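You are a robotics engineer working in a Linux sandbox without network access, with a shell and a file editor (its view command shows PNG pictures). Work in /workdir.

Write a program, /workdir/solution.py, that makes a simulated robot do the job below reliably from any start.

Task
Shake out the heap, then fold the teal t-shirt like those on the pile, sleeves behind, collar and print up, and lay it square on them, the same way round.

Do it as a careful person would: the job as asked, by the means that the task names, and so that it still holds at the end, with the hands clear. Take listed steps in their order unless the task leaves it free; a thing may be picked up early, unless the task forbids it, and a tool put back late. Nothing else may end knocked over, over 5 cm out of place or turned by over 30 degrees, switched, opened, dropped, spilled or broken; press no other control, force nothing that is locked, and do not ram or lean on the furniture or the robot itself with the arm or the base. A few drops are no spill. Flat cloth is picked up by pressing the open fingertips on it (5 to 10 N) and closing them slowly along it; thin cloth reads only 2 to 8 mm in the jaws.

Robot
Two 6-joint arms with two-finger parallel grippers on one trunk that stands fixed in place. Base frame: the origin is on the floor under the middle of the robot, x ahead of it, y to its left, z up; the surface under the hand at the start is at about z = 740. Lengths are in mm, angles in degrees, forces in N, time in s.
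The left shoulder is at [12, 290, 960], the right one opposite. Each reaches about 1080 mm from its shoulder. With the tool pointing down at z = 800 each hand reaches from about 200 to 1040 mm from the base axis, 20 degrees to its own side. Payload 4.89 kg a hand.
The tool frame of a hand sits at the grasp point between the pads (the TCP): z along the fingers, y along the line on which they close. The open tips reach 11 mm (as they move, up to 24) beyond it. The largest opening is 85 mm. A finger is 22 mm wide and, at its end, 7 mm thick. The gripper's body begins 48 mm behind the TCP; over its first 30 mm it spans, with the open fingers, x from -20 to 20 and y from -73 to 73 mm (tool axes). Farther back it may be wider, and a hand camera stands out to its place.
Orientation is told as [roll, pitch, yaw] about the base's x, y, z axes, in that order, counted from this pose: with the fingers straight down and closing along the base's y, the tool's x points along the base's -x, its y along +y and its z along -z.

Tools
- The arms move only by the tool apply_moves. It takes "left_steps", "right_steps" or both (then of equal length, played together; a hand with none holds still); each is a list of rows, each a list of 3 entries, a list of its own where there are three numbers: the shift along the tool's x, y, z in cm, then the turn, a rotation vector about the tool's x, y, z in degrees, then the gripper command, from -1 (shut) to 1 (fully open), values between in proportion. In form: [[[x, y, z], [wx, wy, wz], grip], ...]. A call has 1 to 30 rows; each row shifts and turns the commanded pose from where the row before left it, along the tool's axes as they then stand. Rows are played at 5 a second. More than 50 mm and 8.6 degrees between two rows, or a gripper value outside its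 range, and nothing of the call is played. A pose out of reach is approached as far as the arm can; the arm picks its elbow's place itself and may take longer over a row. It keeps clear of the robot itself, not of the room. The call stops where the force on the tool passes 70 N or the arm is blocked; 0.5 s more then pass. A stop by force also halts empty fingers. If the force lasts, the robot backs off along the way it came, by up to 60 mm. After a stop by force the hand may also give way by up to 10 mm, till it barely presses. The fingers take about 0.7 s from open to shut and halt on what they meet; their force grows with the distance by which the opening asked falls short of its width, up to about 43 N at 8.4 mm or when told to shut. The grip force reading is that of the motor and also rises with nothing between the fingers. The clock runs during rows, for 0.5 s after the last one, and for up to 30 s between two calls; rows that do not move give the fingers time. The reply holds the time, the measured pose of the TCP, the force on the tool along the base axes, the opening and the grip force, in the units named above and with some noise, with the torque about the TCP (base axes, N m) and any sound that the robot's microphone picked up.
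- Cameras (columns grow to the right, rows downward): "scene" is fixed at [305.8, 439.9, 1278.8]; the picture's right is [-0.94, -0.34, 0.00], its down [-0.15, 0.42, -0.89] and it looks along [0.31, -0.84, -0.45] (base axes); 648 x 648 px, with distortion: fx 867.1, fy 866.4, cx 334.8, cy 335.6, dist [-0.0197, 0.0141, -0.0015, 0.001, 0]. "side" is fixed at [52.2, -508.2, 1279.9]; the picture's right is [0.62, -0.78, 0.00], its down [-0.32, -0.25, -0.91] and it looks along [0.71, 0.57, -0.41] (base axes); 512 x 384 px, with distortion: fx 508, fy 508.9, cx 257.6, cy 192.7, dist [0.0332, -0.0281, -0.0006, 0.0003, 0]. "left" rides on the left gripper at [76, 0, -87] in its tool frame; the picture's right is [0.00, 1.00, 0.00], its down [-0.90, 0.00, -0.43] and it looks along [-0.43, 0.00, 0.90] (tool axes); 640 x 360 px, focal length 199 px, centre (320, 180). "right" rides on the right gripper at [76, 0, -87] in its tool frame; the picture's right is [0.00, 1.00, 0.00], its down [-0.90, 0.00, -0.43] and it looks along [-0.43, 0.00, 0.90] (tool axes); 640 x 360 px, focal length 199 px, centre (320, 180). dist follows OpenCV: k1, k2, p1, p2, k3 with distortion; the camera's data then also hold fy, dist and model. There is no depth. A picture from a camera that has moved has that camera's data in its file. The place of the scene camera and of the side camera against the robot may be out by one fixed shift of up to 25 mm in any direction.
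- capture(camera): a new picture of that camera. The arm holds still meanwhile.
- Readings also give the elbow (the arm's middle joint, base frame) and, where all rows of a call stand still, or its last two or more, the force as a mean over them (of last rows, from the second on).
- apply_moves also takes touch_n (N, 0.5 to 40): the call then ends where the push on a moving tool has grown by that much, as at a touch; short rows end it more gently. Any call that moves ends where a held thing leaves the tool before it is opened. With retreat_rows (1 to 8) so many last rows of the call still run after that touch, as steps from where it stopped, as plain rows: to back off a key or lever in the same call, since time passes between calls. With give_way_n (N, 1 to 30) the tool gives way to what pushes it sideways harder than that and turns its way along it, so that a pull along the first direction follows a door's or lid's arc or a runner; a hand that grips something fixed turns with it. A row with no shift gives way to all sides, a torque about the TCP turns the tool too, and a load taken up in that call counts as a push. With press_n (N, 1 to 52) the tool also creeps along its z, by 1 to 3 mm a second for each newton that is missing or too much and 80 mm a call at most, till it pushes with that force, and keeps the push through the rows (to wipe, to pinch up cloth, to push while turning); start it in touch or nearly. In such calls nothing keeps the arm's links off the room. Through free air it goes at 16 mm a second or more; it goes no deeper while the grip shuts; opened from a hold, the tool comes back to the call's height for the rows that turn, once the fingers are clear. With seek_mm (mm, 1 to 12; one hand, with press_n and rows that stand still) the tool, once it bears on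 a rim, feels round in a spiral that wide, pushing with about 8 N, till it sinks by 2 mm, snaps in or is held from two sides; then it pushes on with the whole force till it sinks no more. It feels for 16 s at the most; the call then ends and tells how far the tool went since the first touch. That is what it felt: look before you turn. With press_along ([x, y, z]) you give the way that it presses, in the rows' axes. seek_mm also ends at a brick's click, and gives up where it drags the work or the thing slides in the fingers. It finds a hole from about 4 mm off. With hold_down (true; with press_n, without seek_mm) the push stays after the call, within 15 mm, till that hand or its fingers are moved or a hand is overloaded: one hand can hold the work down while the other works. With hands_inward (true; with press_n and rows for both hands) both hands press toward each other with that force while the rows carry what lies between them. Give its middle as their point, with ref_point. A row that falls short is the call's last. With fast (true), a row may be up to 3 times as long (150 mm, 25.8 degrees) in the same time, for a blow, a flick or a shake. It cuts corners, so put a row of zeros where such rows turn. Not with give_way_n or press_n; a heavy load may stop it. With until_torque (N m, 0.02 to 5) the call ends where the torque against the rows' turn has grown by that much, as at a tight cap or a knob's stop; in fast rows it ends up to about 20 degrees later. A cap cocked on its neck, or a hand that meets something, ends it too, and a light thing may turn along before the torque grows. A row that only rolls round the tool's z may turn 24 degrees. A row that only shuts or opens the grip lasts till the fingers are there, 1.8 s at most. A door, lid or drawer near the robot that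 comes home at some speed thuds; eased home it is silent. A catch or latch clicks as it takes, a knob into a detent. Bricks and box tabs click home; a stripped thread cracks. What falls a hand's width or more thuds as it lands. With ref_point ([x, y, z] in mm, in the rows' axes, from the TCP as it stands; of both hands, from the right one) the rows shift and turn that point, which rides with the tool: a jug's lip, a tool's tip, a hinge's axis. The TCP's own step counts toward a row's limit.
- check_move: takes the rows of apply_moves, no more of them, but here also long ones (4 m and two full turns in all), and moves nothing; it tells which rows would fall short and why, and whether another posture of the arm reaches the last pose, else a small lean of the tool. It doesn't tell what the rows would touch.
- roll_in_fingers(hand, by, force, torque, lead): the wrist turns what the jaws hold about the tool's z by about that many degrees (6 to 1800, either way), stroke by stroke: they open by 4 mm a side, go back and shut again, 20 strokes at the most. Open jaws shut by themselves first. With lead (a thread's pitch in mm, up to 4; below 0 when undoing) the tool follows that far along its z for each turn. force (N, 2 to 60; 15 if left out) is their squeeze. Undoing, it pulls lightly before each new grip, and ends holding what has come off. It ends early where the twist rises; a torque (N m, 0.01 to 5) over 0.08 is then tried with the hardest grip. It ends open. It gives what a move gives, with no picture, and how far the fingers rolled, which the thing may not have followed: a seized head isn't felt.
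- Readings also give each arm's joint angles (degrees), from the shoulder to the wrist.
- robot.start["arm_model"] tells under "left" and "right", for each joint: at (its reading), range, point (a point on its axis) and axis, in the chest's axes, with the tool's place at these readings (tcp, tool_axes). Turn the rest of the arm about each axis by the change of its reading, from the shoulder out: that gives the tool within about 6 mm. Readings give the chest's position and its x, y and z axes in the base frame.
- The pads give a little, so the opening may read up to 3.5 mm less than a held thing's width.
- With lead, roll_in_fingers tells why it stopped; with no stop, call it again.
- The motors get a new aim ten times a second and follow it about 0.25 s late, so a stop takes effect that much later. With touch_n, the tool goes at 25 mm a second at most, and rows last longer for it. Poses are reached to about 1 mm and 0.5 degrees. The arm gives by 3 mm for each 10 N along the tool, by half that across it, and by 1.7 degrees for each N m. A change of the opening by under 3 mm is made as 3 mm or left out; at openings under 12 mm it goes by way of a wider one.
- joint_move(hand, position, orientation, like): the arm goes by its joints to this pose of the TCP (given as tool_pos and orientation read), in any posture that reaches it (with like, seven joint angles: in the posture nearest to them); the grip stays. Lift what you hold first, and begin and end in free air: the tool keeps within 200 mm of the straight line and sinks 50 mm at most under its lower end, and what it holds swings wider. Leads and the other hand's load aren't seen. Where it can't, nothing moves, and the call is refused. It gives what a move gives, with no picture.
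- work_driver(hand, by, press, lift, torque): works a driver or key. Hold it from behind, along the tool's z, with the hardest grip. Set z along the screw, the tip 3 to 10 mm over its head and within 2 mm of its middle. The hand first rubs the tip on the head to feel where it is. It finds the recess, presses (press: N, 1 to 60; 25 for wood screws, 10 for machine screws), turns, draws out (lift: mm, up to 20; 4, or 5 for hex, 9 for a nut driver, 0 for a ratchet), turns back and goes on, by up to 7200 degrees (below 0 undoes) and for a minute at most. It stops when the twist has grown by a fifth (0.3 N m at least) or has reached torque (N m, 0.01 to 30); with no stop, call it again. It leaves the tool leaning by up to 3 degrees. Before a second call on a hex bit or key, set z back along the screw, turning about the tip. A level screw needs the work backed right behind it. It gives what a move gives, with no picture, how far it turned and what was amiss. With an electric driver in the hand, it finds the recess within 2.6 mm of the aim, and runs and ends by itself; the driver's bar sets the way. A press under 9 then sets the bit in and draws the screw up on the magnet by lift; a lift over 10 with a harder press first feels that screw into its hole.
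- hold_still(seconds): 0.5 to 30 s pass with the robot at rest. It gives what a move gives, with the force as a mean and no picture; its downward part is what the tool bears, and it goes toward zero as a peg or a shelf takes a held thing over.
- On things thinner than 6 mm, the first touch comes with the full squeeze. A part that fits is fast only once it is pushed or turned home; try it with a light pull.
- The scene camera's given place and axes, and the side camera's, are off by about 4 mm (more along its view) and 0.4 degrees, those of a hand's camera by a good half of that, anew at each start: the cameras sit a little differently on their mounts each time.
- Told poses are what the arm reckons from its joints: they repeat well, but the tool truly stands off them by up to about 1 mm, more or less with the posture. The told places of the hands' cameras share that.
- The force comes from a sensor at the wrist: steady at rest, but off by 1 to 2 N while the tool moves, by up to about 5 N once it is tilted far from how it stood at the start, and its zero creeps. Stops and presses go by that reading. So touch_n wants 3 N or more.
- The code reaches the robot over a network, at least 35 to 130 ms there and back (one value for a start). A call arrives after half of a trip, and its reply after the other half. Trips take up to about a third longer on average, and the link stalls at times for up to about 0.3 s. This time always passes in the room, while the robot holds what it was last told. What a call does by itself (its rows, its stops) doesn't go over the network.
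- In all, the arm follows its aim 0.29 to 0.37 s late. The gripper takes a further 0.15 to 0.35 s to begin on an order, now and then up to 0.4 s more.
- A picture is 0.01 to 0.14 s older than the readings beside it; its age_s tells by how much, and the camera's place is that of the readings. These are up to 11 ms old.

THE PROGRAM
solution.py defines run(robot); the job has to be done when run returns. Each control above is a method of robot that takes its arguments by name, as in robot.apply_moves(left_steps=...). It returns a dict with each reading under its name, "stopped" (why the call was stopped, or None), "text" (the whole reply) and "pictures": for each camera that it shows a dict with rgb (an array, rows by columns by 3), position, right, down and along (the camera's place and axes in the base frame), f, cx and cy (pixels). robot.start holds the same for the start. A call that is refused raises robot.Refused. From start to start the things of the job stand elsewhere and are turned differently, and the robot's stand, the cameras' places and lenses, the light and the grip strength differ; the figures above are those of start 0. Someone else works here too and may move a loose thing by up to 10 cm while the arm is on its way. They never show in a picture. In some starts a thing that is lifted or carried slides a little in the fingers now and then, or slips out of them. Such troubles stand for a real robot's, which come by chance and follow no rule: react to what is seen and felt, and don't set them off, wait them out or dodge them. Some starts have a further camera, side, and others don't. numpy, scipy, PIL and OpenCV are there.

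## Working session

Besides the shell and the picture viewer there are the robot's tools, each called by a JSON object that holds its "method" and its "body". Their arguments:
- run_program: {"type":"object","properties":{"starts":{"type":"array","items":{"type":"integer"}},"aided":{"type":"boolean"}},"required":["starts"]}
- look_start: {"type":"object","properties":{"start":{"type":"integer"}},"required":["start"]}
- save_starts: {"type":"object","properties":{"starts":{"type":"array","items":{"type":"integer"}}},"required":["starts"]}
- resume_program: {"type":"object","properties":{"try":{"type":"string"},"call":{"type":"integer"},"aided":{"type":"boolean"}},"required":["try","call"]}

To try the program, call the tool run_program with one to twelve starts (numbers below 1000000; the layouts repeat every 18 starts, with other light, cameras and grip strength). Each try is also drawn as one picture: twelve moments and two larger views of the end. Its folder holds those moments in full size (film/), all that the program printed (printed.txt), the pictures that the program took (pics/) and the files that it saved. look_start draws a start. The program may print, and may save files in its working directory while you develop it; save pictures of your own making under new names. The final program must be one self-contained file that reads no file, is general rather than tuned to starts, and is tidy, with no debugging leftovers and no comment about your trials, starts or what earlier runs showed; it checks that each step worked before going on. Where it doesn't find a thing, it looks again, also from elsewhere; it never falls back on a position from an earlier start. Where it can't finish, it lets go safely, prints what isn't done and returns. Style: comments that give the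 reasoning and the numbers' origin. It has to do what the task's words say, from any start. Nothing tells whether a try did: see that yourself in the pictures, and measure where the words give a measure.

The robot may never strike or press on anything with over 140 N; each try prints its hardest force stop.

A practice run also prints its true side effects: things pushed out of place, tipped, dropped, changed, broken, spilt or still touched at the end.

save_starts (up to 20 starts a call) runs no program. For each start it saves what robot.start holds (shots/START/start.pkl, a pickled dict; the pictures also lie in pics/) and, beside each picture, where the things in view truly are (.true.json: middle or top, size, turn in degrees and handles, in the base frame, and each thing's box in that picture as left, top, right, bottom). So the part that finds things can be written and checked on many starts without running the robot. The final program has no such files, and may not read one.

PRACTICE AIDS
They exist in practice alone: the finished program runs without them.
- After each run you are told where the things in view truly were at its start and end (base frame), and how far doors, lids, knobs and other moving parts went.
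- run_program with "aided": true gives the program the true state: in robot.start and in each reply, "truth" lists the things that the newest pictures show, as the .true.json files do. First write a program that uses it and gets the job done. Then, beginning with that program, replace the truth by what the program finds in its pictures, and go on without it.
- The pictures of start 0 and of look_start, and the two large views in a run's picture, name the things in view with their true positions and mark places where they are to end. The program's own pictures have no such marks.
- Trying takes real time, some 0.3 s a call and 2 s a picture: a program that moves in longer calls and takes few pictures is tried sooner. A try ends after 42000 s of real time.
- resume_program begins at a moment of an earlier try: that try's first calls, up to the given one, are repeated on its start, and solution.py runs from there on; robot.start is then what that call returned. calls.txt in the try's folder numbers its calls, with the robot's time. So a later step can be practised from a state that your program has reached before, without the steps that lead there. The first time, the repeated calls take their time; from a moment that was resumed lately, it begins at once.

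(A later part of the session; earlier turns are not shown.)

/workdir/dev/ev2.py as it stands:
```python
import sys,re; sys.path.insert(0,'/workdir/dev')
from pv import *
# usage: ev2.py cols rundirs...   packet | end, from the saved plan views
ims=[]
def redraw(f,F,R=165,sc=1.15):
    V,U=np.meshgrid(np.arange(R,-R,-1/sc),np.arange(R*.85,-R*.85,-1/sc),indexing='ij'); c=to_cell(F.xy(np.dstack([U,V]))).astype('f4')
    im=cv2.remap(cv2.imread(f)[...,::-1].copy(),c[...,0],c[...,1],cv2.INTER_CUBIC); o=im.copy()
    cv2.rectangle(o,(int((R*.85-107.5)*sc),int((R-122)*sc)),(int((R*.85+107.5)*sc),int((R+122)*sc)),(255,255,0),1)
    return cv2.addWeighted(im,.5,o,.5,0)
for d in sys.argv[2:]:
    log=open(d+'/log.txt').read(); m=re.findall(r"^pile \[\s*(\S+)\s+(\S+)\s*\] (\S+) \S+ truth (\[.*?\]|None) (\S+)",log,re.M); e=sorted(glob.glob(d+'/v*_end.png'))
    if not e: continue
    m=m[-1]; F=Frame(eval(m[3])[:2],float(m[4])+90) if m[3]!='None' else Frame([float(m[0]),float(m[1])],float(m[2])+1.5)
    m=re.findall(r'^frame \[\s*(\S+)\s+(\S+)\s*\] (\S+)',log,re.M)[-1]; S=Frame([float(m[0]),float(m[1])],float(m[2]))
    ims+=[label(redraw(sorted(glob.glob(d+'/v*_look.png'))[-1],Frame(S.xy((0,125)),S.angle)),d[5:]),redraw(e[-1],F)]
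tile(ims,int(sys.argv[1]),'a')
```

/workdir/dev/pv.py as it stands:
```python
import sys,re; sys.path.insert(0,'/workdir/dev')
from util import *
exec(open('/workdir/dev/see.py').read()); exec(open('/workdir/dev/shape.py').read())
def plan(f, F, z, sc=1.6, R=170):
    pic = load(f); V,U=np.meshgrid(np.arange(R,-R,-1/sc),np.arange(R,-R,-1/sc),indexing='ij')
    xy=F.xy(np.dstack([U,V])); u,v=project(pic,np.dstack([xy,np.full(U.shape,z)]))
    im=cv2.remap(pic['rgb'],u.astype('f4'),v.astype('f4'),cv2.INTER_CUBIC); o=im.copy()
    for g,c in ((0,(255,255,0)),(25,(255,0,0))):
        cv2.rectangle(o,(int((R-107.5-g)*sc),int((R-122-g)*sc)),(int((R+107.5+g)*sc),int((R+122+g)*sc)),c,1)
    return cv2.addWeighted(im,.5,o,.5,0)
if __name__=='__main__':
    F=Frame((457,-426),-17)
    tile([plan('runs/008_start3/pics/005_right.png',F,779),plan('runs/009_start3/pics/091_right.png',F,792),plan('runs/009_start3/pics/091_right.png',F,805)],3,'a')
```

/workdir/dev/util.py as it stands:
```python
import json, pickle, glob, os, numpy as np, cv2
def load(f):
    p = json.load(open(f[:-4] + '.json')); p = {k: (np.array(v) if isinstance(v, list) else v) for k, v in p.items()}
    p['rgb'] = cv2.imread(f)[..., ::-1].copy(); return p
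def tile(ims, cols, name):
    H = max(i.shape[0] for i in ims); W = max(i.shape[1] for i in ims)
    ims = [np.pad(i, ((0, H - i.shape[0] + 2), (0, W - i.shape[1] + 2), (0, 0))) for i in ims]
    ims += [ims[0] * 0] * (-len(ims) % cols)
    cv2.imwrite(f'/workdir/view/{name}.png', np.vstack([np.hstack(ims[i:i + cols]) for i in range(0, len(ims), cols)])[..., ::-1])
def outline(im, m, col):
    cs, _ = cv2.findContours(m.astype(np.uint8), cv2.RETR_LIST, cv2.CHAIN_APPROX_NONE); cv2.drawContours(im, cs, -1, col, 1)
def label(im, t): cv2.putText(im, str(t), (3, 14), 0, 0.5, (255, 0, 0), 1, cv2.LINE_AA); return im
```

```bash
cd /workdir && python3 dev/ev2.py 6 runs/016_start* && grep -c SHORT runs/016_*/log.txt | tr '\n' ' '; ls runs/016_start55 runs/016_start55/pics | tr '\n' ' '; for d in runs/016_start*; do echo "=== $d"; grep -E "^(packet|end)" $d/log.txt | sed 's/, None, None, None//g' | cut -c1-260; done
```

```text
runs/016_start55/log.txt:0 runs/016_start58/log.txt:0 runs/016_start59/log.txt:0 runs/016_start60/log.txt:0 runs/016_start62/log.txt:0 runs/016_start63/log.txt:0 runs/016_start66/log.txt:0 runs/016_start67/log.txt:0 runs/016_start68/log.txt:0 runs/016_start69/log.txt:0 runs/016_start70/log.txt:0 runs/016_start71/log.txt:0 runs/016_start55: calls.txt film film.png log.txt pics printed.txt solution.py v01_look.png v02_strip.png v03_look.png v04_look.png v05_look.png v06_look.png v07_look.png v08_end.png  runs/016_start55/pics: 000_left.json 000_left.png 000_right.json 000_right.png 000_scene.json 000_scene.png 000_side.json 000_side.png 002_left.json 002_left.png 003_right.json 003_right.png 005_right.json 005_right.png 009_right.json 009_right.png 019_left.json 019_left.png 029_left.json 029_left.png 030_right.json 030_right.png 044_left.json 044_left.png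 045_right.json 045_right.png 061_left.json 061_left.png 062_right.json 062_right.png 076_left.json 076_left.png 077_right.json 077_right.png 085_right.json 085_right.png 087_left.json 087_left.png 088_right.json 088_right.png 094_right.json 094_right.png 095_scene.json 095_scene.png 097_left.json 097_left.png 098_right.json 098_right.png 102_right.json 102_right.png 104_scene.json 104_scene.png 106_right.json 106_right.png 108_right.json 108_right.png === runs/016_start55
packet L[105, 105, 105] R[-101, -103, -101] ends[[1, -1, 2, 4, 8], [233, 236, 238, 240, 240]] top 780.0 neck [ 6. 20.]
end L[113, 111, 100] R[-91, -97, -95] ends[[-9, -12, -15, -18, -1], [222, 229, 226, 223, 209]] top 825.0 neck [  1. 227.] gear off [ 12. -13.] beyond [ 7. 16.]
=== runs/016_start58
packet L[107, 106, 105] R[-108, -108, -108] ends[[4, 4, 5, 5, 11], [238, 240, 243, 243, 243]] top 777.0 neck [-7. 31.]
end L[100, 100, 93] R[-107, -113, -113] ends[[12, 8, 2, 6, 8], [223, 231, 232, 231, 229]] top 827.0 neck [ -5. 238.] gear off [-3.  5.] beyond [ 8. -4.]
=== runs/016_start59
packet L[100, 104, 104] R[-108, -112, -110] ends[[11, -3, -7, -4, 0], [231, 233, 237, 238, 238]] top 778.0 neck [ 1. 29.]
end L[104, 109, 113] R[-104, -113, -113] ends[[3, 1, -1, 2, 4], [225, 230, 231, 232, 228]] top 817.0 neck [  4. 235.] gear off [-1. -2.] beyond [ 7. -0.]
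=== runs/016_start60
packet L[104, 106, 104] R[-106, -106, -106] ends[[-4, -6, -2, 1, 2], [232, 236, 242, 241, 240]] top 780.0 neck [12. 24.]
end L[106, 110, 105] R[-102, -106, -107] ends[[11, 7, 5, 8, 10], [225, 229, 235, 240, 236]] top 820.0 neck [ 10. 240.] gear off [10.  6.] beyond [ 2. -2.]
=== runs/016_start62
packet L[110, 107, 104] R[-98, -103, -104] ends[[12, 9, 8, 5, 9], [240, 242, 244, 242, 241]] top 775.0 neck [-3. 19.]
end L[97, 97, 98] R[-106, -111, -108] ends[[14, 8, 5, 8, 11], [230, 234, 233, 231, 229]] top 817.0 neck [-12. 244.] gear off [-7. 12.] beyond [ 5. -7.]
=== runs/016_start63
packet L[111, 108, 105] R[-103, -106, -105] ends[[-2, -4, -1, 3, 6], [234, 234, 239, 241, 240]] top 776.0 neck [ 3. 21.]
end L[101, 105, 100] R[-104, -106, -106] ends[[4, -1, -7, -4, -1], [226, 232, 233, 232, 224]] top 820.0 neck [ -4. 239.] gear off [-1.  2.] beyond [-0.  5.]
=== runs/016_start66
packet L[111, 111, 107] R[-101, -103, -101] ends[[0, -2, 0, 3, 3], [236, 236, 238, 239, 239]] top 781.0 neck [13. 30.]
end L[100, 98, 91] R[-107, -116, -119] ends[[17, 12, 5, 8, 9], [227, 234, 233, 230, 225]] top 824.0 neck [-12. 245.] gear off [-3.  5.] beyond [13. -7.]
=== runs/016_start67
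packet L[100, 102, 101] R[-106, -106, -107] ends[[19, 5, 4, 12, 15], [243, 245, 250, 248, 247]] top 786.0 neck [-3. 30.]
end L[105, 115, 119] R[-106, -113, -108] ends[[9, 6, -1, 4, 6], [226, 231, 232, 231, 226]] top 822.0 neck [ -3. 238.] gear off [-6.  7.] beyond [13. -2.]
=== runs/016_start68
packet L[104, 103, 102] R[-102, -103, -102] ends[[6, -4, 3, 12, 24], [236, 236, 239, 240, 240]] top 783.0 neck [ 8. 29.]
end L[103, 103, 103] R[-101, -103, -101] ends[[4, 2, -1, 0, 3], [232, 236, 235, 232, 223]] top 814.0 neck [  8. 241.] gear off [ 2. -1.] beyond [-4. -0.]
=== runs/016_start69
packet L[102, 106, 108] R[-110, -110, -110] ends[[-1, -5, -5, -3, -1], [233, 235, 239, 239, 239]] top 780.0 neck [ 7. 25.]
end L[103, 105, 99] R[-108, -114, -117] ends[[7, 5, 4, 5, 10], [219, 233, 234, 231, 228]] top 822.0 neck [ -7. 243.] gear off [0. 4.] beyond [10. -5.]
=== runs/016_start70
packet L[111, 111, 107] R[-99, -103, -105] ends[[7, 7, 10, 12, 12], [245, 247, 248, 246, 244]] top 774.0 neck [ 9. 27.]
end L[99, 110, 112] R[-103, -105, -103] ends[[13, 11, 7, 8, 11], [233, 238, 238, 236, 230]] top 814.0 neck [ -2. 241.] gear off [-1.  7.] beyond [ 9. -3.]
=== runs/016_start71
packet L[104, 105, 104] R[-104, -105, -104] ends[[3, -7, -10, -14, 2], [233, 233, 236, 234, 233]] top 776.0 neck [ 0. 29.]
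end L[102, 109, 104] R[-108, -111, -106] ends[[-3, -5, -9, -5, -2], [217, 226, 226, 224, 218]] top 820.0 neck [-11. 224.] gear off [-10. -13.] beyond [5. 6.]
```

View /workdir/view/a.png

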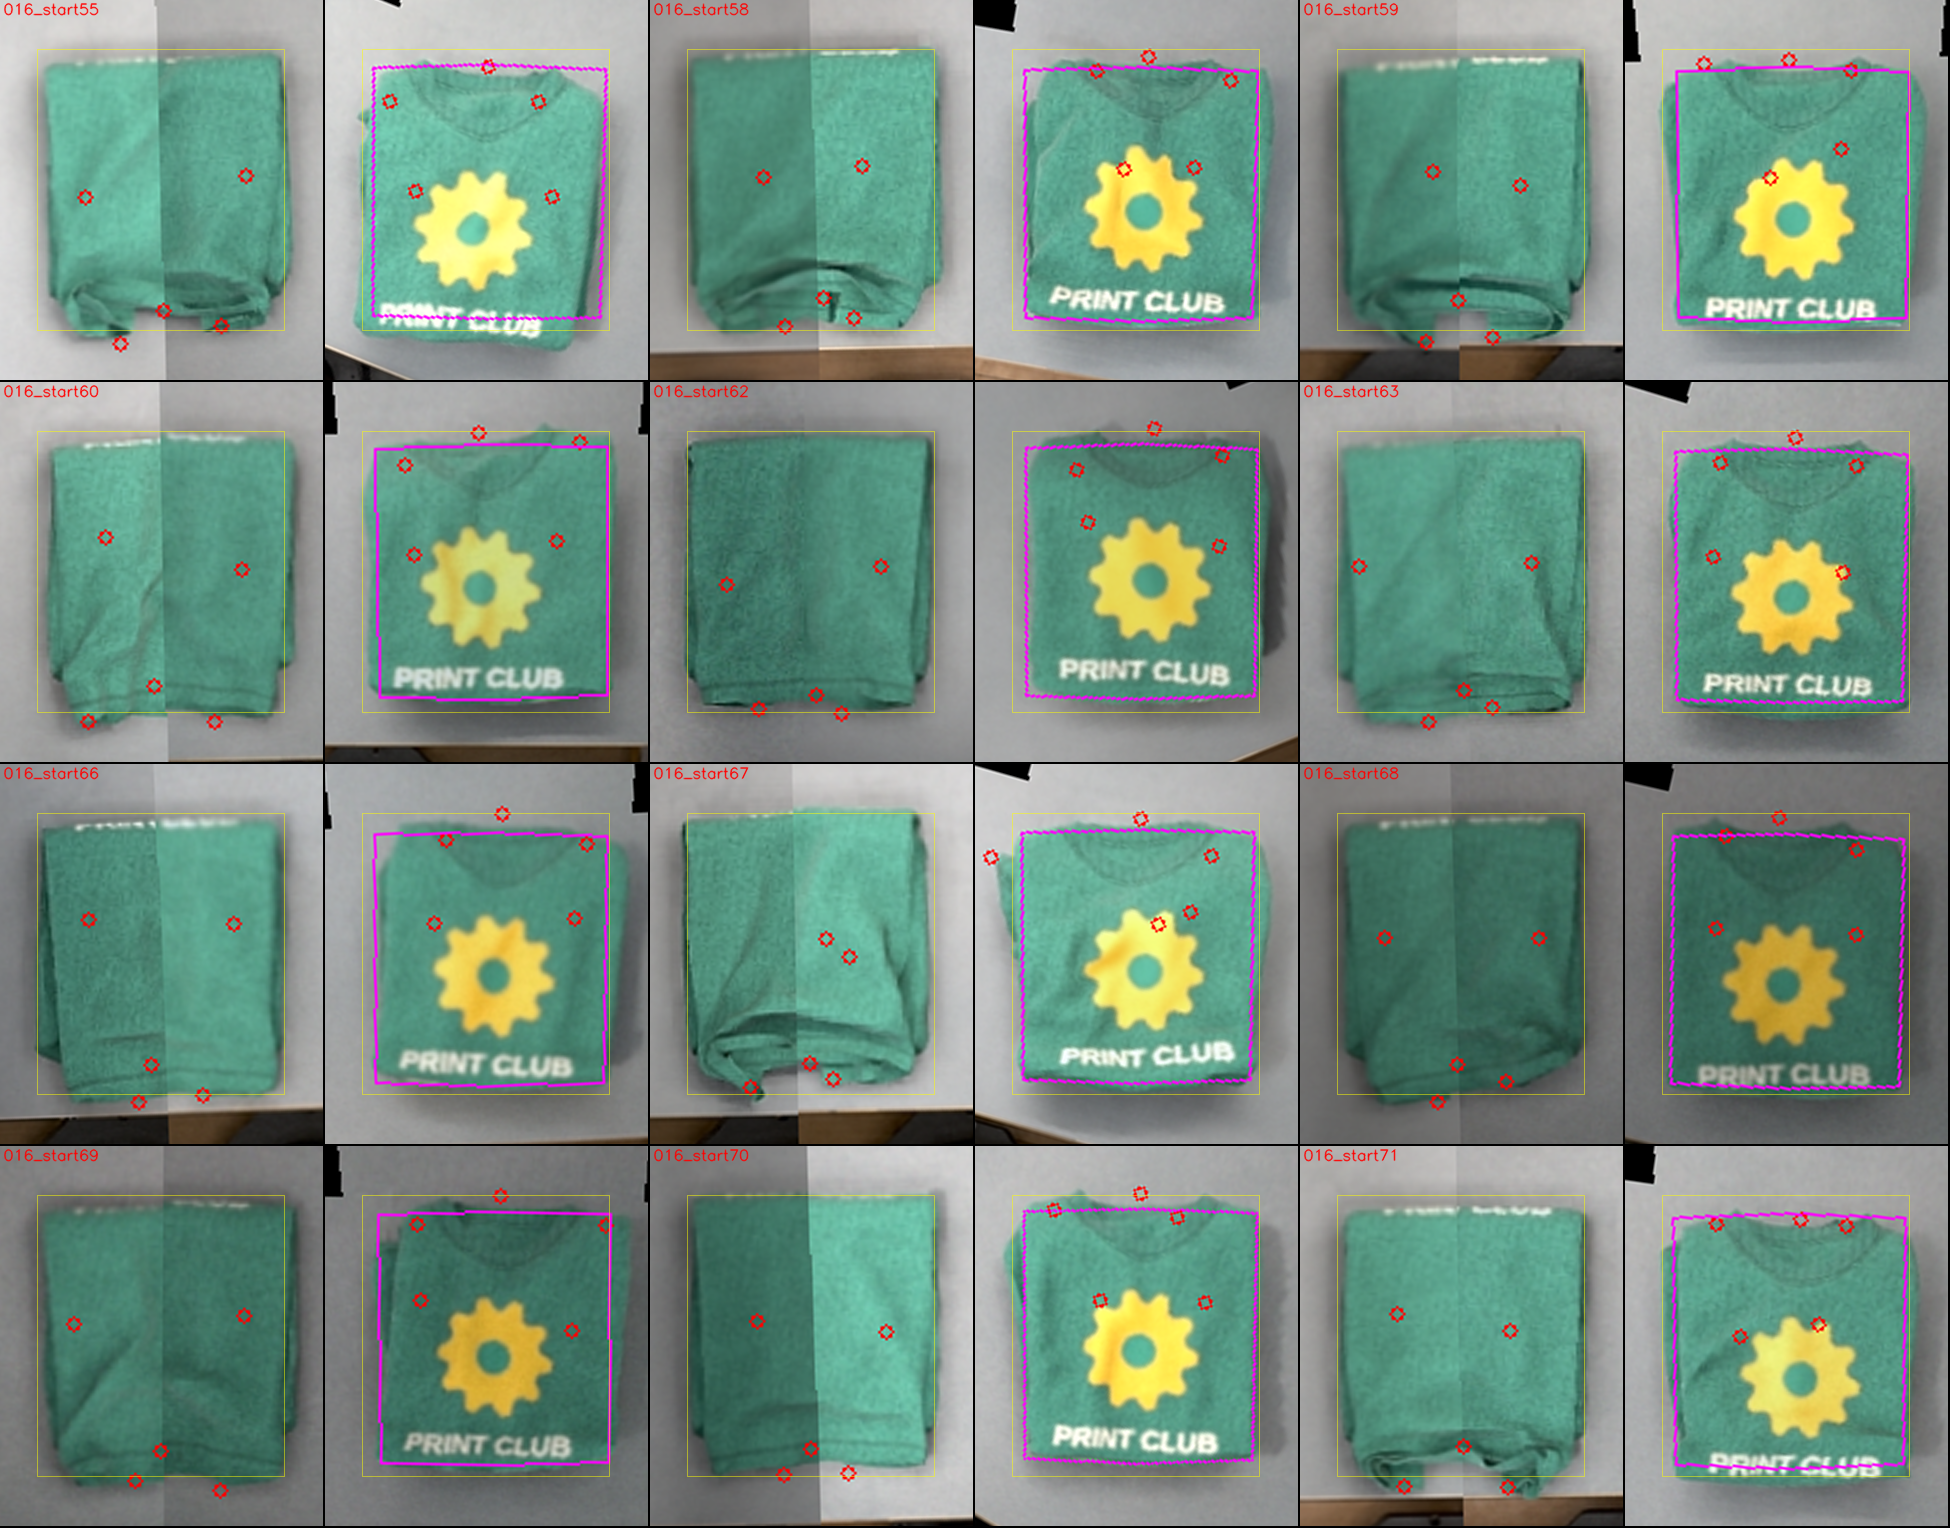

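```bash
cd /workdir && for s in 55 58 59 67 71 60 62 63 66 68 69 70; do d=runs/016_start$s; echo "=== $s $(grep '^side -1' $d/log.txt | tail -1 | sed 's/.*ends/ends/')"; grep -v -E "truth|pic " $d/log.txt | awk '/^side -1/{n=NR} {a[NR]=$0} END{for(i=n+2;i<=n+4;i++)print a[i]}' | sed -E "s/^ *\[ *[0-9]+\] //; s/\{'press_n': 7.0\}//; s/ F\[[^]]*\]//g"; done; cat dev/fv.py
```

```text
=== 55 ends[[16, 3, 15, 3, 15], [484, 481, 482, 489, 491]] top 779.0 neck [-1. 12.]
t=131.6   | l [849, 264, 745] [0, 0, -90] o8.0 | r [856, 120, 747] [0, -24, 90] o3.5
t=135.0   | l [421, 266, 761] [21, 0, -90] o3.8 | r [419, 119, 760] [-36, -23, 97] o3.1
t=137.2   | l [370, 265, 831] [16, 0, -90] o30.1 | r [370, 118, 830] [-22, -23, 94] o30.4
=== 58 ends[[19, 3, 19, 8, 16], [495, 492, 493, 498, 498]] top 779.0 neck [-8. 18.]
t=123.7   | l [984, 67, 748] [0, -24, -61] o3.2 | r [983, -71, 748] [0, -24, 60] o2.4
t=128.0   | l [541, 73, 761] [30, -37, -71] o3.2 | r [540, -68, 764] [-30, -37, 70] o2.4
t=130.9   | l [491, 76, 830] [31, -38, -71] o30.0 | r [490, -69, 829] [-31, -38, 70] o30.5
=== 59 ends[[13, 3, 21, 5, 21], [485, 483, 485, 487, 493]] top 778.0 neck [ 8. 20.]
t=119.0   | l [865, 198, 745] [0, 0, -90] o4.4 | r [872, 50, 747] [0, -15, 90] o6.4
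t=122.3   | l [434, 198, 764] [36, 0, -90] o4.0 | r [434, 50, 762] [-38, -14, 95] o6.0
t=124.7   | l [384, 200, 830] [24, 0, -90] o30.0 | r [385, 50, 830] [-24, -15, 93] o30.0
=== 67 ends[[15, 1, 18, 9, 22], [489, 489, 490, 495, 462]] top 785.0 neck [ 6. 19.]
t=131.1   | l [874, 224, 744] [0, 0, -90] o5.5 | r [880, 84, 748] [0, -27, 90] o3.1
t=134.4   | l [438, 220, 763] [37, 0, -89] o5.3 | r [439, 73, 762] [-43, -25, 101] o3.1
t=136.6   | l [388, 219, 830] [25, 0, -89] o30.5 | r [390, 75, 830] [-28, -26, 97] o30.0
=== 71 ends[[14, 3, 15, 2, 15], [490, 487, 488, 492, 497]] top 781.0 neck [-2. 17.]
t=123.4   | l [921, 198, 745] [0, 0, -91] o6.5 | r [924, 53, 747] [0, -28, 74] o4.5
t=126.9   | l [485, 204, 763] [50, 0, -91] o5.5 | r [484, 58, 762] [-37, -33, 86] o4.0
t=129.9   | l [437, 204, 830] [37, 0, -91] o29.5 | r [435, 57, 830] [-33, -33, 84] o30.0
=== 60 ends[[14, 1, 20, 7, 19], [484, 487, 488, 487, 487]] top 779.0 neck [ 7. 14.]
t=138.9   | l [857, 177, 745] [0, 0, -92] o7.5 | r [853, 30, 743] [0, -3, 89] o6.0
t=142.4   | l [425, 187, 764] [34, 0, -91] o3.9 | r [420, 41, 761] [-33, -2, 89] o6.0
t=144.6   | l [374, 190, 829] [22, -1, -92] o29.9 | r [370, 41, 830] [-21, -2, 89] o29.9
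=== 62 ends[[15, 3, 16, 8, 14], [487, 485, 484, 488, 492]] top 784.0 neck [-5. 10.]
t=126.2   | l [853, 259, 744] [0, 0, -89] o3.9 | r [858, 114, 748] [0, -24, 91] o4.4
t=129.7   | l [420, 253, 762] [24, 1, -89] o3.7 | r [423, 104, 764] [-37, -22, 98] o3.9
t=131.9   | l [370, 253, 830] [18, 0, -89] o29.7 | r [373, 100, 830] [-23, -24, 96] o29.9
=== 63 ends[[15, 2, 14, 7, 14], [487, 485, 483, 486, 491]] top 785.0 neck [-4. 15.]
t=125.7   | l [857, 163, 744] [0, 0, -92] o5.9 | r [854, 13, 744] [0, 0, 88] o6.5
t=129.1   | l [424, 180, 763] [34, 0, -92] o5.6 | r [418, 31, 762] [-32, 1, 88] o3.7
t=131.2   | l [374, 183, 830] [22, -1, -92] o30.4 | r [368, 32, 830] [-20, 1, 88] o29.4
=== 66 ends[[15, 2, 19, 9, 20], [493, 488, 486, 488, 492]] top 780.0 neck [ 4. 18.]
t=117.9   | l [879, 154, 744] [0, 0, -91] o6.3 | r [872, 11, 745] [0, -6, 89] o4.8
t=121.2   | l [442, 162, 763] [39, 0, -91] o5.7 | r [440, 19, 764] [-38, -5, 90] o4.4
t=123.5   | l [393, 165, 830] [26, -1, -92] o29.6 | r [389, 20, 830] [-25, -5, 90] o30.4
=== 68 ends[[19, 5, 19, 4, 17], [491, 486, 485, 487, 491]] top 775.0 neck [ 1. 17.]
t=128.6   | l [859, 211, 745] [0, 0, -91] o7.2 | r [855, 67, 745] [0, -12, 90] o3.6
t=132.0   | l [425, 216, 764] [34, 0, -91] o6.5 | r [424, 71, 763] [-34, -11, 92] o2.2
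t=134.3   | l [376, 214, 830] [22, 0, -91] o30.2 | r [374, 70, 831] [-21, -11, 92] o29.9
=== 69 ends[[13, -1, 21, 9, 23], [481, 481, 483, 487, 489]] top 777.0 neck [ 3. 17.]
t=125.2   | l [847, 88, 744] [0, 0, -90] o3.7 | r [850, -77, 744] [0, 0, 90] o3.1
t=128.6   | l [418, 87, 763] [32, 0, -90] o2.8 | r [418, -75, 764] [-32, 0, 90] o2.8
t=130.8   | l [368, 87, 829] [20, 0, -90] o30.1 | r [368, -75, 830] [-20, 0, 90] o29.4
=== 70 ends[[17, 4, 19, 11, 19], [492, 490, 486, 487, 491]] top 779.0 neck [-5. 11.]
t=120.5   | l [860, 219, 744] [0, 0, -90] o4.0 | r [856, 76, 745] [0, -12, 90] o6.5
t=124.8   | l [423, 220, 762] [33, 0, -90] o3.6 | r [424, 74, 763] [-34, -11, 93] o6.0
t=127.9   | l [375, 221, 829] [21, 0, -90] o30.4 | r [374, 73, 830] [-22, -12, 92] o30.0
import sys,re; sys.path.insert(0,'/workdir/dev')
from util import *
# usage: fv.py out cols scale u v0 v1 files...  plan views redrawn in the frame of the last 'flat'/'sleeves' fit, ticks every 50 mm
exec(open('/workdir/dev/see.py').read()); exec(open('/workdir/dev/shape.py').read())
out,cols,sc,U,v0,v1=sys.argv[1],int(sys.argv[2]),*map(float,sys.argv[3:7]); ims=[]
for f in sys.argv[7:]:
    log=open(os.path.dirname(f)+'/log.txt').read()
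    m=re.findall(r'^(?:flat|sleeves|frame) \[\s*(\S+)\s+(\S+)\s*\] (\S+)',log,re.M)[-1]; F=Frame([float(m[0]),float(m[1])],float(m[2]))
    V,Uu=np.meshgrid(np.arange(v1,v0,-1/sc),np.arange(U,-U,-1/sc),indexing='ij'); c=to_cell(F.xy(np.dstack([Uu,V]))).astype('f4')
    im=cv2.remap(cv2.imread(f)[...,::-1].copy(),c[...,0],c[...,1],cv2.INTER_CUBIC); o=im.copy()
    for u in (-105,0,105): cv2.line(o,(int((U-u)*sc),0),(int((U-u)*sc),2000),(255,255,0),1)
    for v in (0,240,481): cv2.line(o,(0,int((v1-v)*sc)),(2000,int((v1-v)*sc)),(255,255,0),1)
    ims.append(label(cv2.addWeighted(im,.6,o,.4,0),re.sub(r'runs/|_start|\.png',' ',f)))
tile(ims,cols,out)
```

```bash
cd /workdir && python3 dev/fv.py a 6 1.15 135 -25 515 $(for s in 55 58 59 67 71 60 62 63 66 68 69 70; do echo runs/016_start$s/v06_look.png; done)
```

```text
(no output)
```

View /workdir/view/a.png

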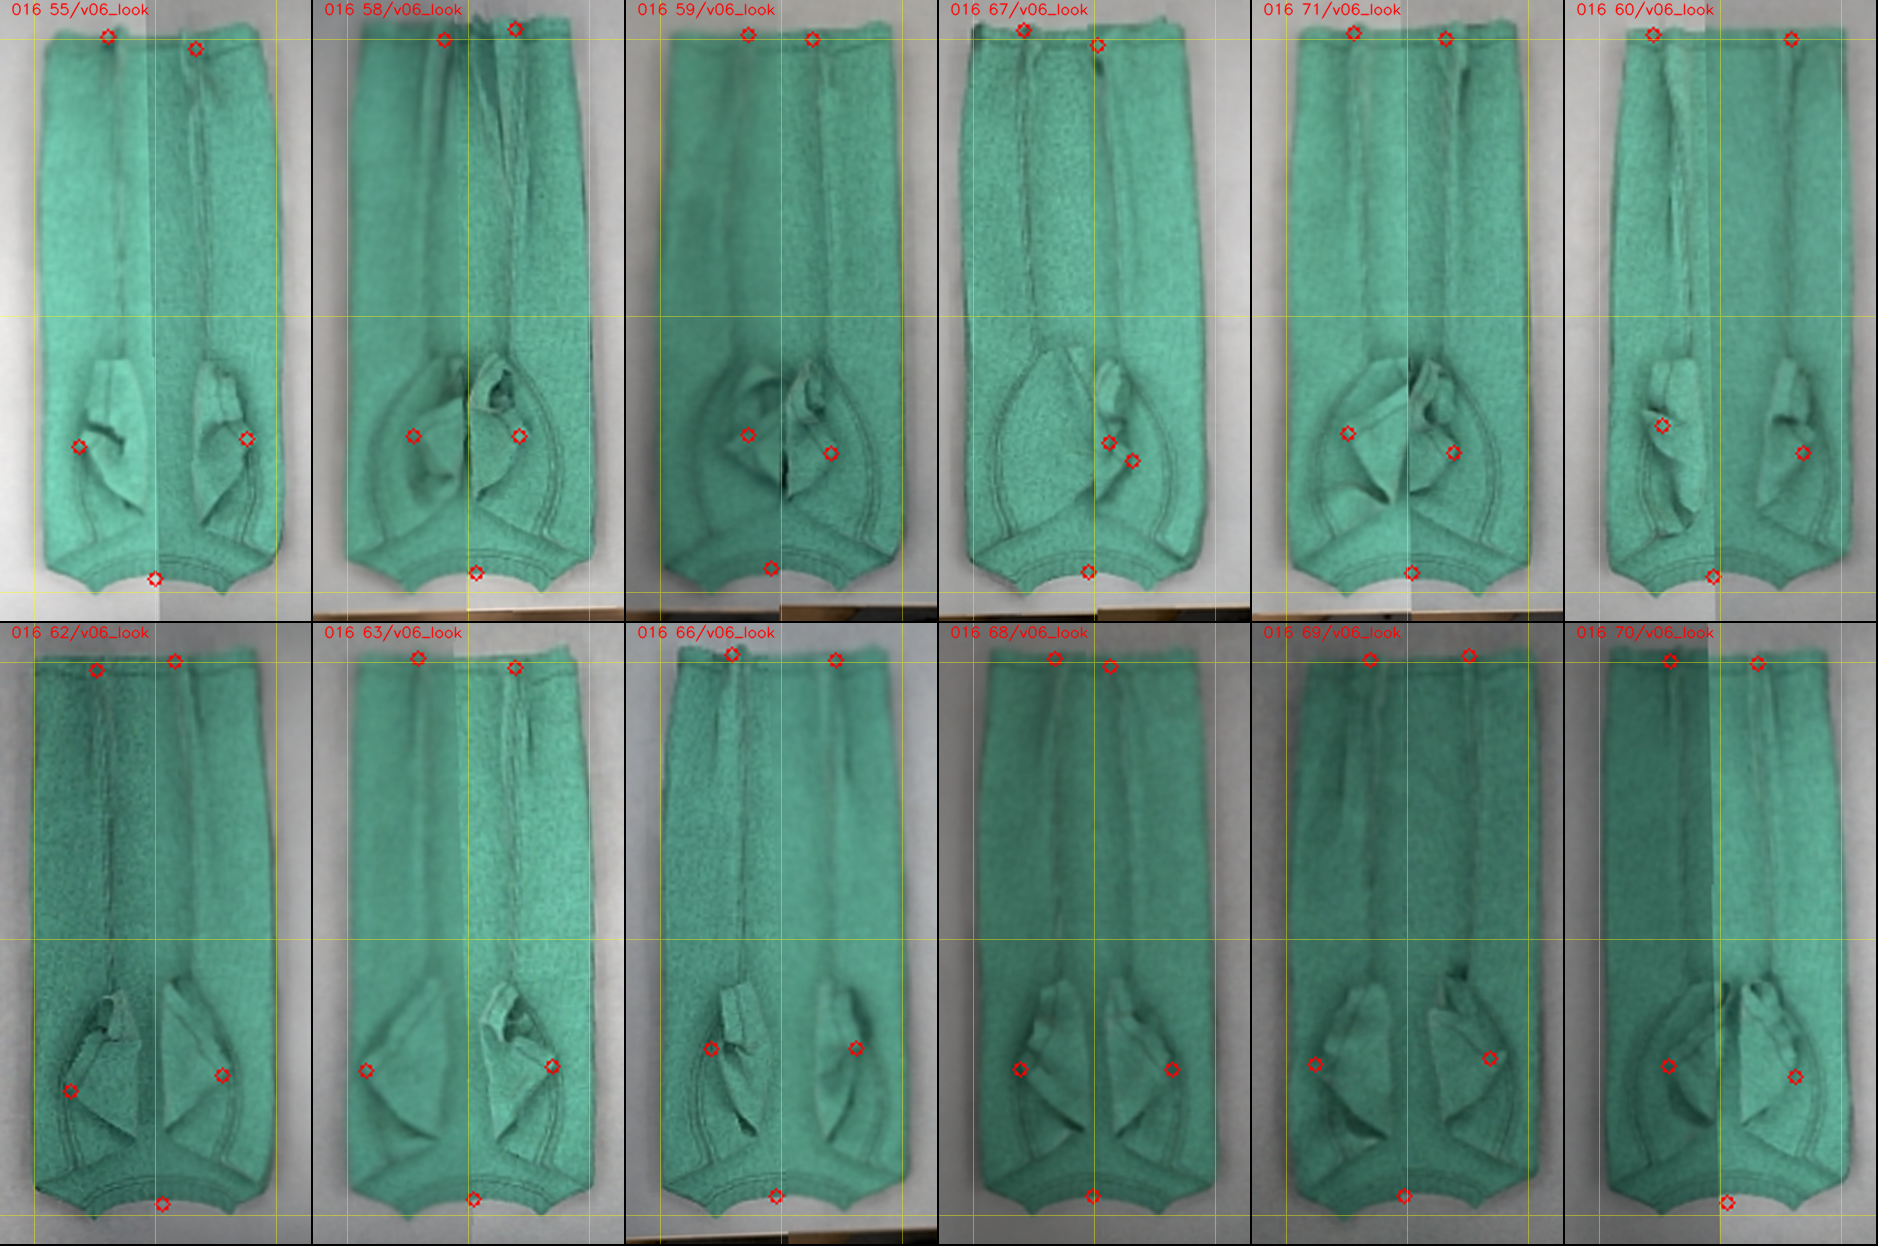

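```bash
cd /workdir && python3 dev/fv.py a 3 1.05 300 -30 270 $(for s in 55 58 59 67 71 60 62 63 66 68 69 70; do echo runs/016_start$s/v04_look.png; done); for s in 55 58 59 67 71 60 62 63 66 68 69 70; do grep "^side" runs/016_start$s/log.txt | sed -E "s/ lines.*top/ top/; s/ neck.*//; s/edges//; s/'//g" | tr '\n' ' '; echo; done
```

```text
side 1  {sleeve: 206, hem: 166} top 764.0 side 1  {sleeve: 104, hem: 102} top 769.0 side -1  {sleeve: -206, hem: -154} top 769.0 side -1  {sleeve: -110, hem: -92} top 779.0 
side 1  {sleeve: 224, hem: 175} top 767.0 side 1  {sleeve: 110, hem: 95} top 770.0 side -1  {sleeve: -216, hem: -157} top 770.0 side -1  {sleeve: -108, hem: -87} top 779.0 
side 1  {sleeve: 265, hem: 161} top 764.0 side 1  {sleeve: 113, hem: 103} top 773.0 side -1  {sleeve: -215, hem: -159} top 773.0 side -1  {sleeve: -105, hem: -95} top 778.0 
side 1  {sleeve: 261, hem: 163} top 763.0 side 1  {sleeve: 115, hem: 109} top 766.0 side -1  {sleeve: -221, hem: -159} top 766.0 side -1  {sleeve: -95, hem: -77} top 785.0 
side 1  {sleeve: 218, hem: 161} top 767.0 side 1  {sleeve: 110, hem: 105} top 788.0 side -1  {sleeve: -220, hem: -153} top 788.0 side -1  {sleeve: -106, hem: -93} top 781.0 
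side 1  {sleeve: 208, hem: 155} top 768.0 side 1  {sleeve: 104, hem: 89} top 777.0 side -1  {sleeve: -212, hem: -163} top 777.0 side -1  {sleeve: -112, hem: -107} top 779.0 
side 1  {sleeve: 206, hem: 168} top 761.0 side 1  {sleeve: 112, hem: 112} top 783.0 side -1  {sleeve: -206, hem: -158} top 783.0 side -1  {sleeve: -102, hem: -88} top 784.0 
side 1  {sleeve: 200, hem: 170} top 765.0 side 1  {sleeve: 112, hem: 106} top 771.0 side -1  {sleeve: -210, hem: -161} top 771.0 side -1  {sleeve: -107, hem: -93} top 785.0 
side 1  {sleeve: 210, hem: 162} top 770.0 side 1  {sleeve: 107, hem: 96} top 776.0 side -1  {sleeve: -213, hem: -158} top 776.0 side -1  {sleeve: -107, hem: -92} top 780.0 
side 1  {sleeve: 213, hem: 171} top 763.0 side 1  {sleeve: 108, hem: 102} top 772.0 side -1  {sleeve: -201, hem: -157} top 772.0 side -1  {sleeve: -104, hem: -88} top 775.0 
side 1  {sleeve: 205, hem: 165} top 763.0 side 1  {sleeve: 109, hem: 97} top 771.0 side -1  {sleeve: -203, hem: -163} top 771.0 side -1  {sleeve: -113, hem: -109} top 777.0 
side 1  {sleeve: 212, hem: 174} top 769.0 side 1  {sleeve: 104, hem: 106} top 769.0 side -1  {sleeve: -212, hem: -154} top 769.0 side -1  {sleeve: -110, hem: -90} top 779.0 
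```

View /workdir/view/a.png

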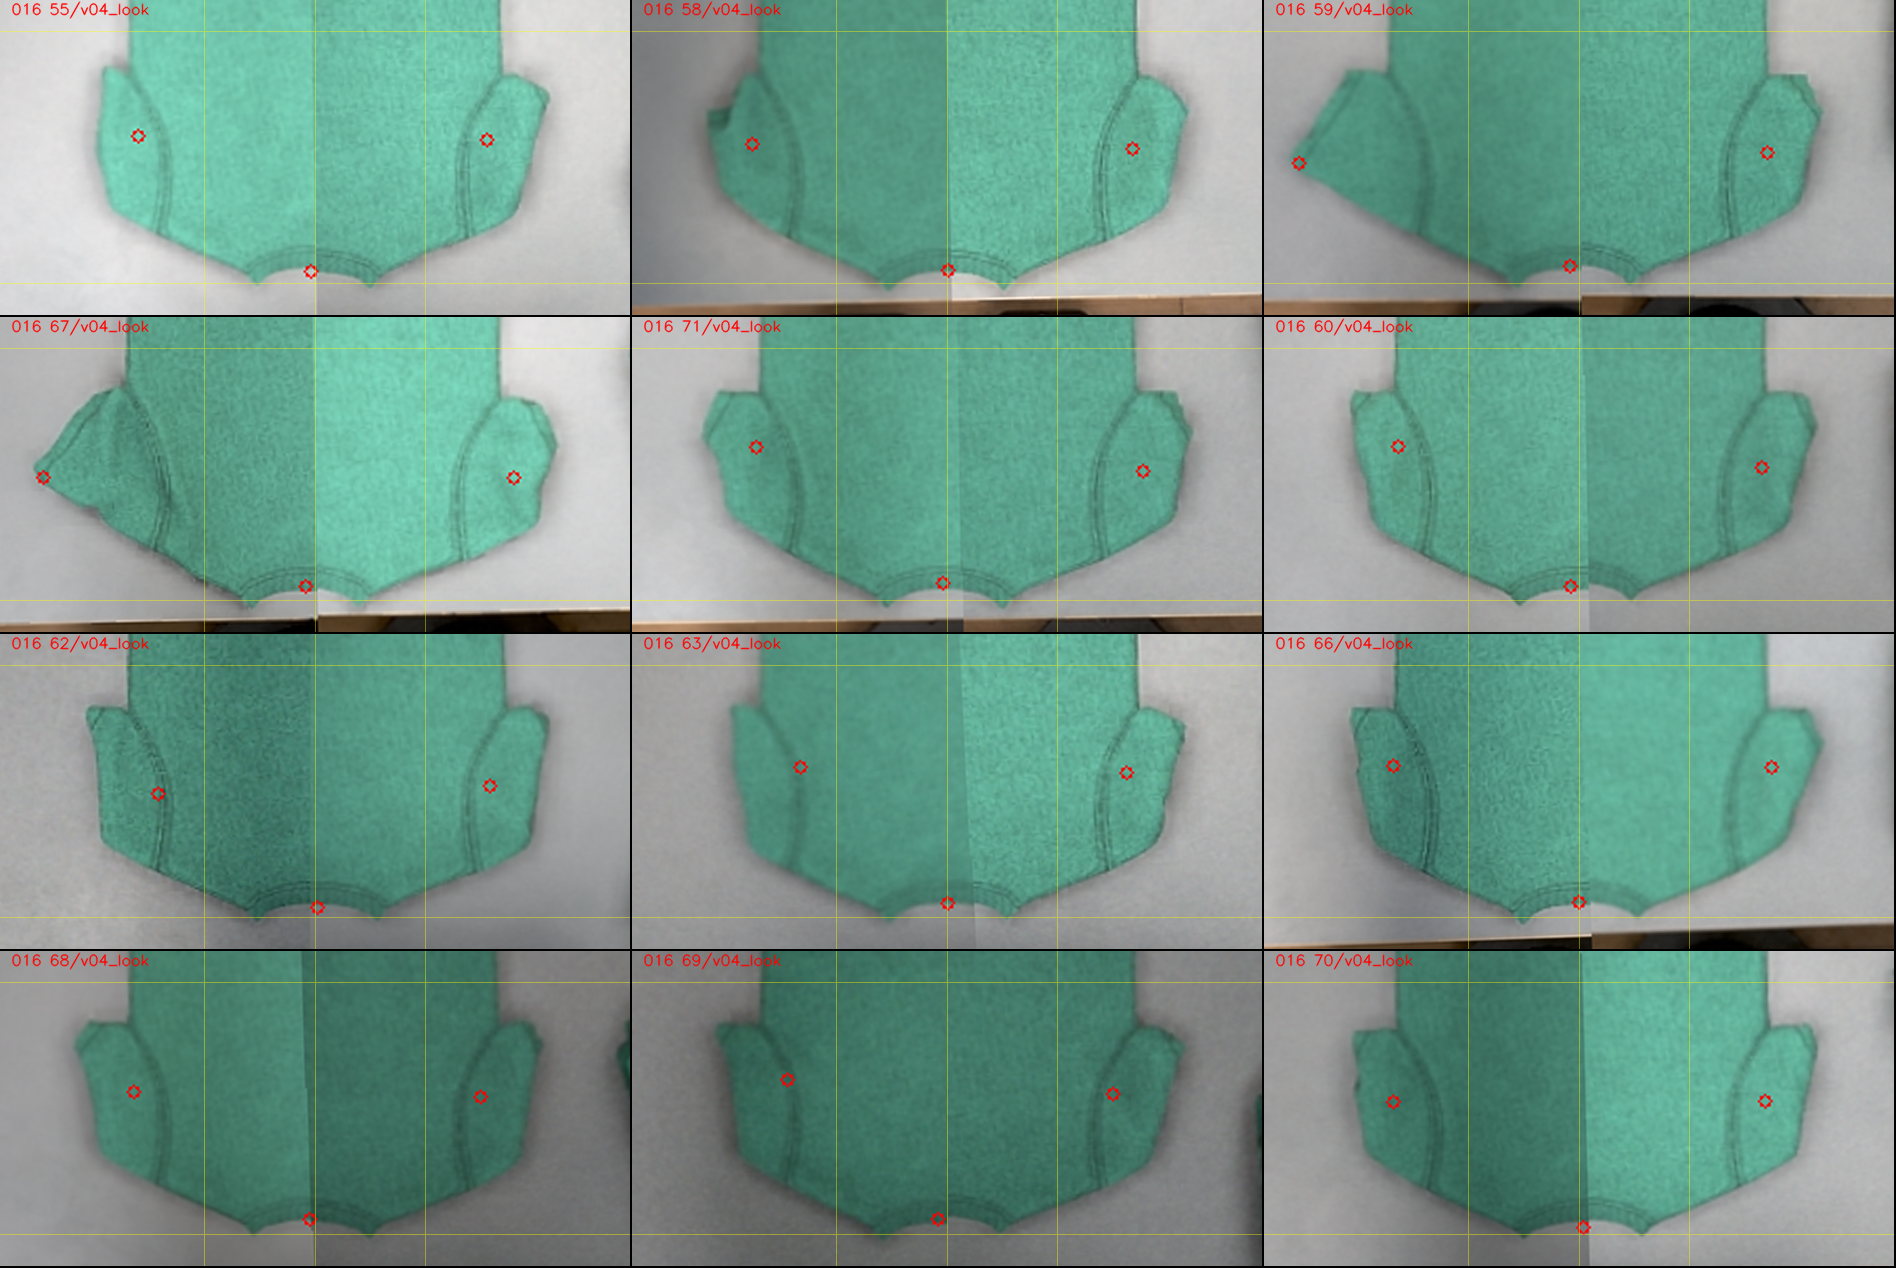

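```bash
cd /workdir && cat dev/hm.py; cat dev/hv.py
```

```text
import sys,re; sys.path.insert(0,'/workdir/dev')
from pv import *
def height(files,F,R=160,sc=1.0,zs=np.arange(738,845,1.5)):
    pics=[load(f) for f in files]; V,U=np.meshgrid(np.arange(R,-R,-1/sc),np.arange(R,-R,-1/sc),indexing='ij'); xy=F.xy(np.dstack([U,V])); S=[]
    G=[cv2.cvtColor(p['rgb'],cv2.COLOR_RGB2GRAY).astype('f4') for p in pics]; G=[cv2.GaussianBlur(g,(0,0),0.6)-cv2.GaussianBlur(g,(0,0),3) for g in G]
    B=lambda a:cv2.GaussianBlur(a,(0,0),7*sc)
    for z in zs:
        W=[]
        for p,g in zip(pics,G):
            u,v=project(p,np.dstack([xy,np.full(U.shape,z)])); w=cv2.remap(g,u.astype('f4'),v.astype('f4'),cv2.INTER_CUBIC); W.append(w/np.sqrt(cv2.GaussianBlur(w*w,(0,0),4*sc)+1))
        S.append(sum(B(a*b) for i,a in enumerate(W) for b in W[:i]))
    S=np.array(S); return zs[S.argmax(0)],S.max(0)
if __name__=='__main__':
  ims=[]
  for d in sys.argv[2:]:
    log=open(d+'/log.txt').read(); m=re.findall(r"^pile \[\s*(\S+)\s+(\S+)\s*\] (\S+) \S+ truth (\[.*?\]|None) (\S+)",log,re.M)[-1]
    F=Frame(eval(m[3])[:2],float(m[4])+90) if m[3]!='None' else Frame([float(m[0]),float(m[1])],float(m[2])+1)
    r=sorted(glob.glob(d+'/pics/*_right.png')); k=int(os.environ.get('K',0)); r=r[len(r)-3-k:len(r)-k]
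    h,s=height(r,F); im=cv2.applyColorMap(((h-770)*255/60).clip(0,255).astype('u1'),cv2.COLORMAP_TURBO)[...,::-1].copy()
    ims+=[label(plan(r[0],F,800,1.0,160),d[5:]),im]
    print(d,'u=0:',h[60:280:20,160].round(),' v=0:',h[160,70:260:20].round())
  tile(ims,int(sys.argv[1]),'a')
import sys,re; sys.path.insert(0,'/workdir/dev')
from pv import *
# usage: hv.py cols rundirs...  hanging packet over the pile: scene crop | right hand picture
ims=[]
for d in sys.argv[2:]:
    sc=sorted(glob.glob(d+'/pics/*_scene.png'))
    log=open(d+'/log.txt').read()
    m=re.findall(r"^  pic scene t=\S+ (\[.*\]) \S+ \S+$",log,re.M)
    k=1 if len(sc)>1 else 0
    k=[i for i,x in enumerate(m) if 780<eval(x)[1][2]<900 and eval(x)[0][2][2]>860 and eval(x)[0][0][2]<900][0]
    neck=np.array(eval(m[k])[1],float)+[0,0,60]
    sc=[s for s in sc if '000_' not in s]
    p=load(sc[k]); u,v=project(p,neck[None]); M=np.array([[1.2,0,221-1.2*u[0]],[0,1.2,221-1.2*v[0]]])
    ims.append(label(cv2.warpAffine(p['rgb'],M,(442,442),flags=cv2.INTER_CUBIC),d[5:]))
tile(ims,int(sys.argv[1]),'a')
```

```bash
cd /workdir && python3 dev/hm.py 6 runs/016_start* | sed 's/\. */ /g'
```

```text
runs/016_start55 u=0: [789 798 806 808 812 816 812 814 814 812 814 ]  v=0: [812 814 813 808 814 818 812 813 812 807 ]
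runs/016_start58 u=0: [796 814 819 826 830 819 820 819 807 810 813 ]  v=0: [810 818 819 826 824 816 819 813 816 813 ]
runs/016_start59 u=0: [795 796 798 806 810 794 807 804 800 800 802 ]  v=0: [801 800 798 807 816 789 814 806 804 806 ]
runs/016_start60 u=0: [794 795 801 798 804 796 796 795 792 792 794 ]  v=0: [804 802 807 804 800 794 802 798 796 798 ]
runs/016_start62 u=0: [790 804 813 812 819 808 810 802 802 801 801 ]  v=0: [808 801 801 808 807 807 802 801 802 807 ]
runs/016_start63 u=0: [783 788 796 801 807 804 808 812 800 796 798 ]  v=0: [806 804 806 813 808 796 812 804 798 798 ]
runs/016_start66 u=0: [808 794 801 796 807 800 806 806 800 806 808 ]  v=0: [770 801 802 812 802 798 806 802 804 800 ]
runs/016_start67 u=0: [784 790 800 810 820 802 801 807 794 800 806 ]  v=0: [813 816 812 810 804 804 807 802 802 806 ]
runs/016_start68 u=0: [786 790 800 802 804 789 804 802 798 796 802 ]  v=0: [806 802 806 810 800 808 808 804 812 806 ]
runs/016_start69 u=0: [786 792 801 800 806 796 804 806 800 801 804 ]  v=0: [800 804 801 804 801 792 806 796 800 804 ]
runs/016_start70 u=0: [784 792 798 796 802 792 792 792 786 786 788 ]  v=0: [794 789 790 798 792 790 795 790 789 789 ]
runs/016_start71 u=0: [788 794 807 818 820 822 812 814 814 810 810 ]  v=0: [807 812 814 814 820 820 813 810 812 812 ]
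```

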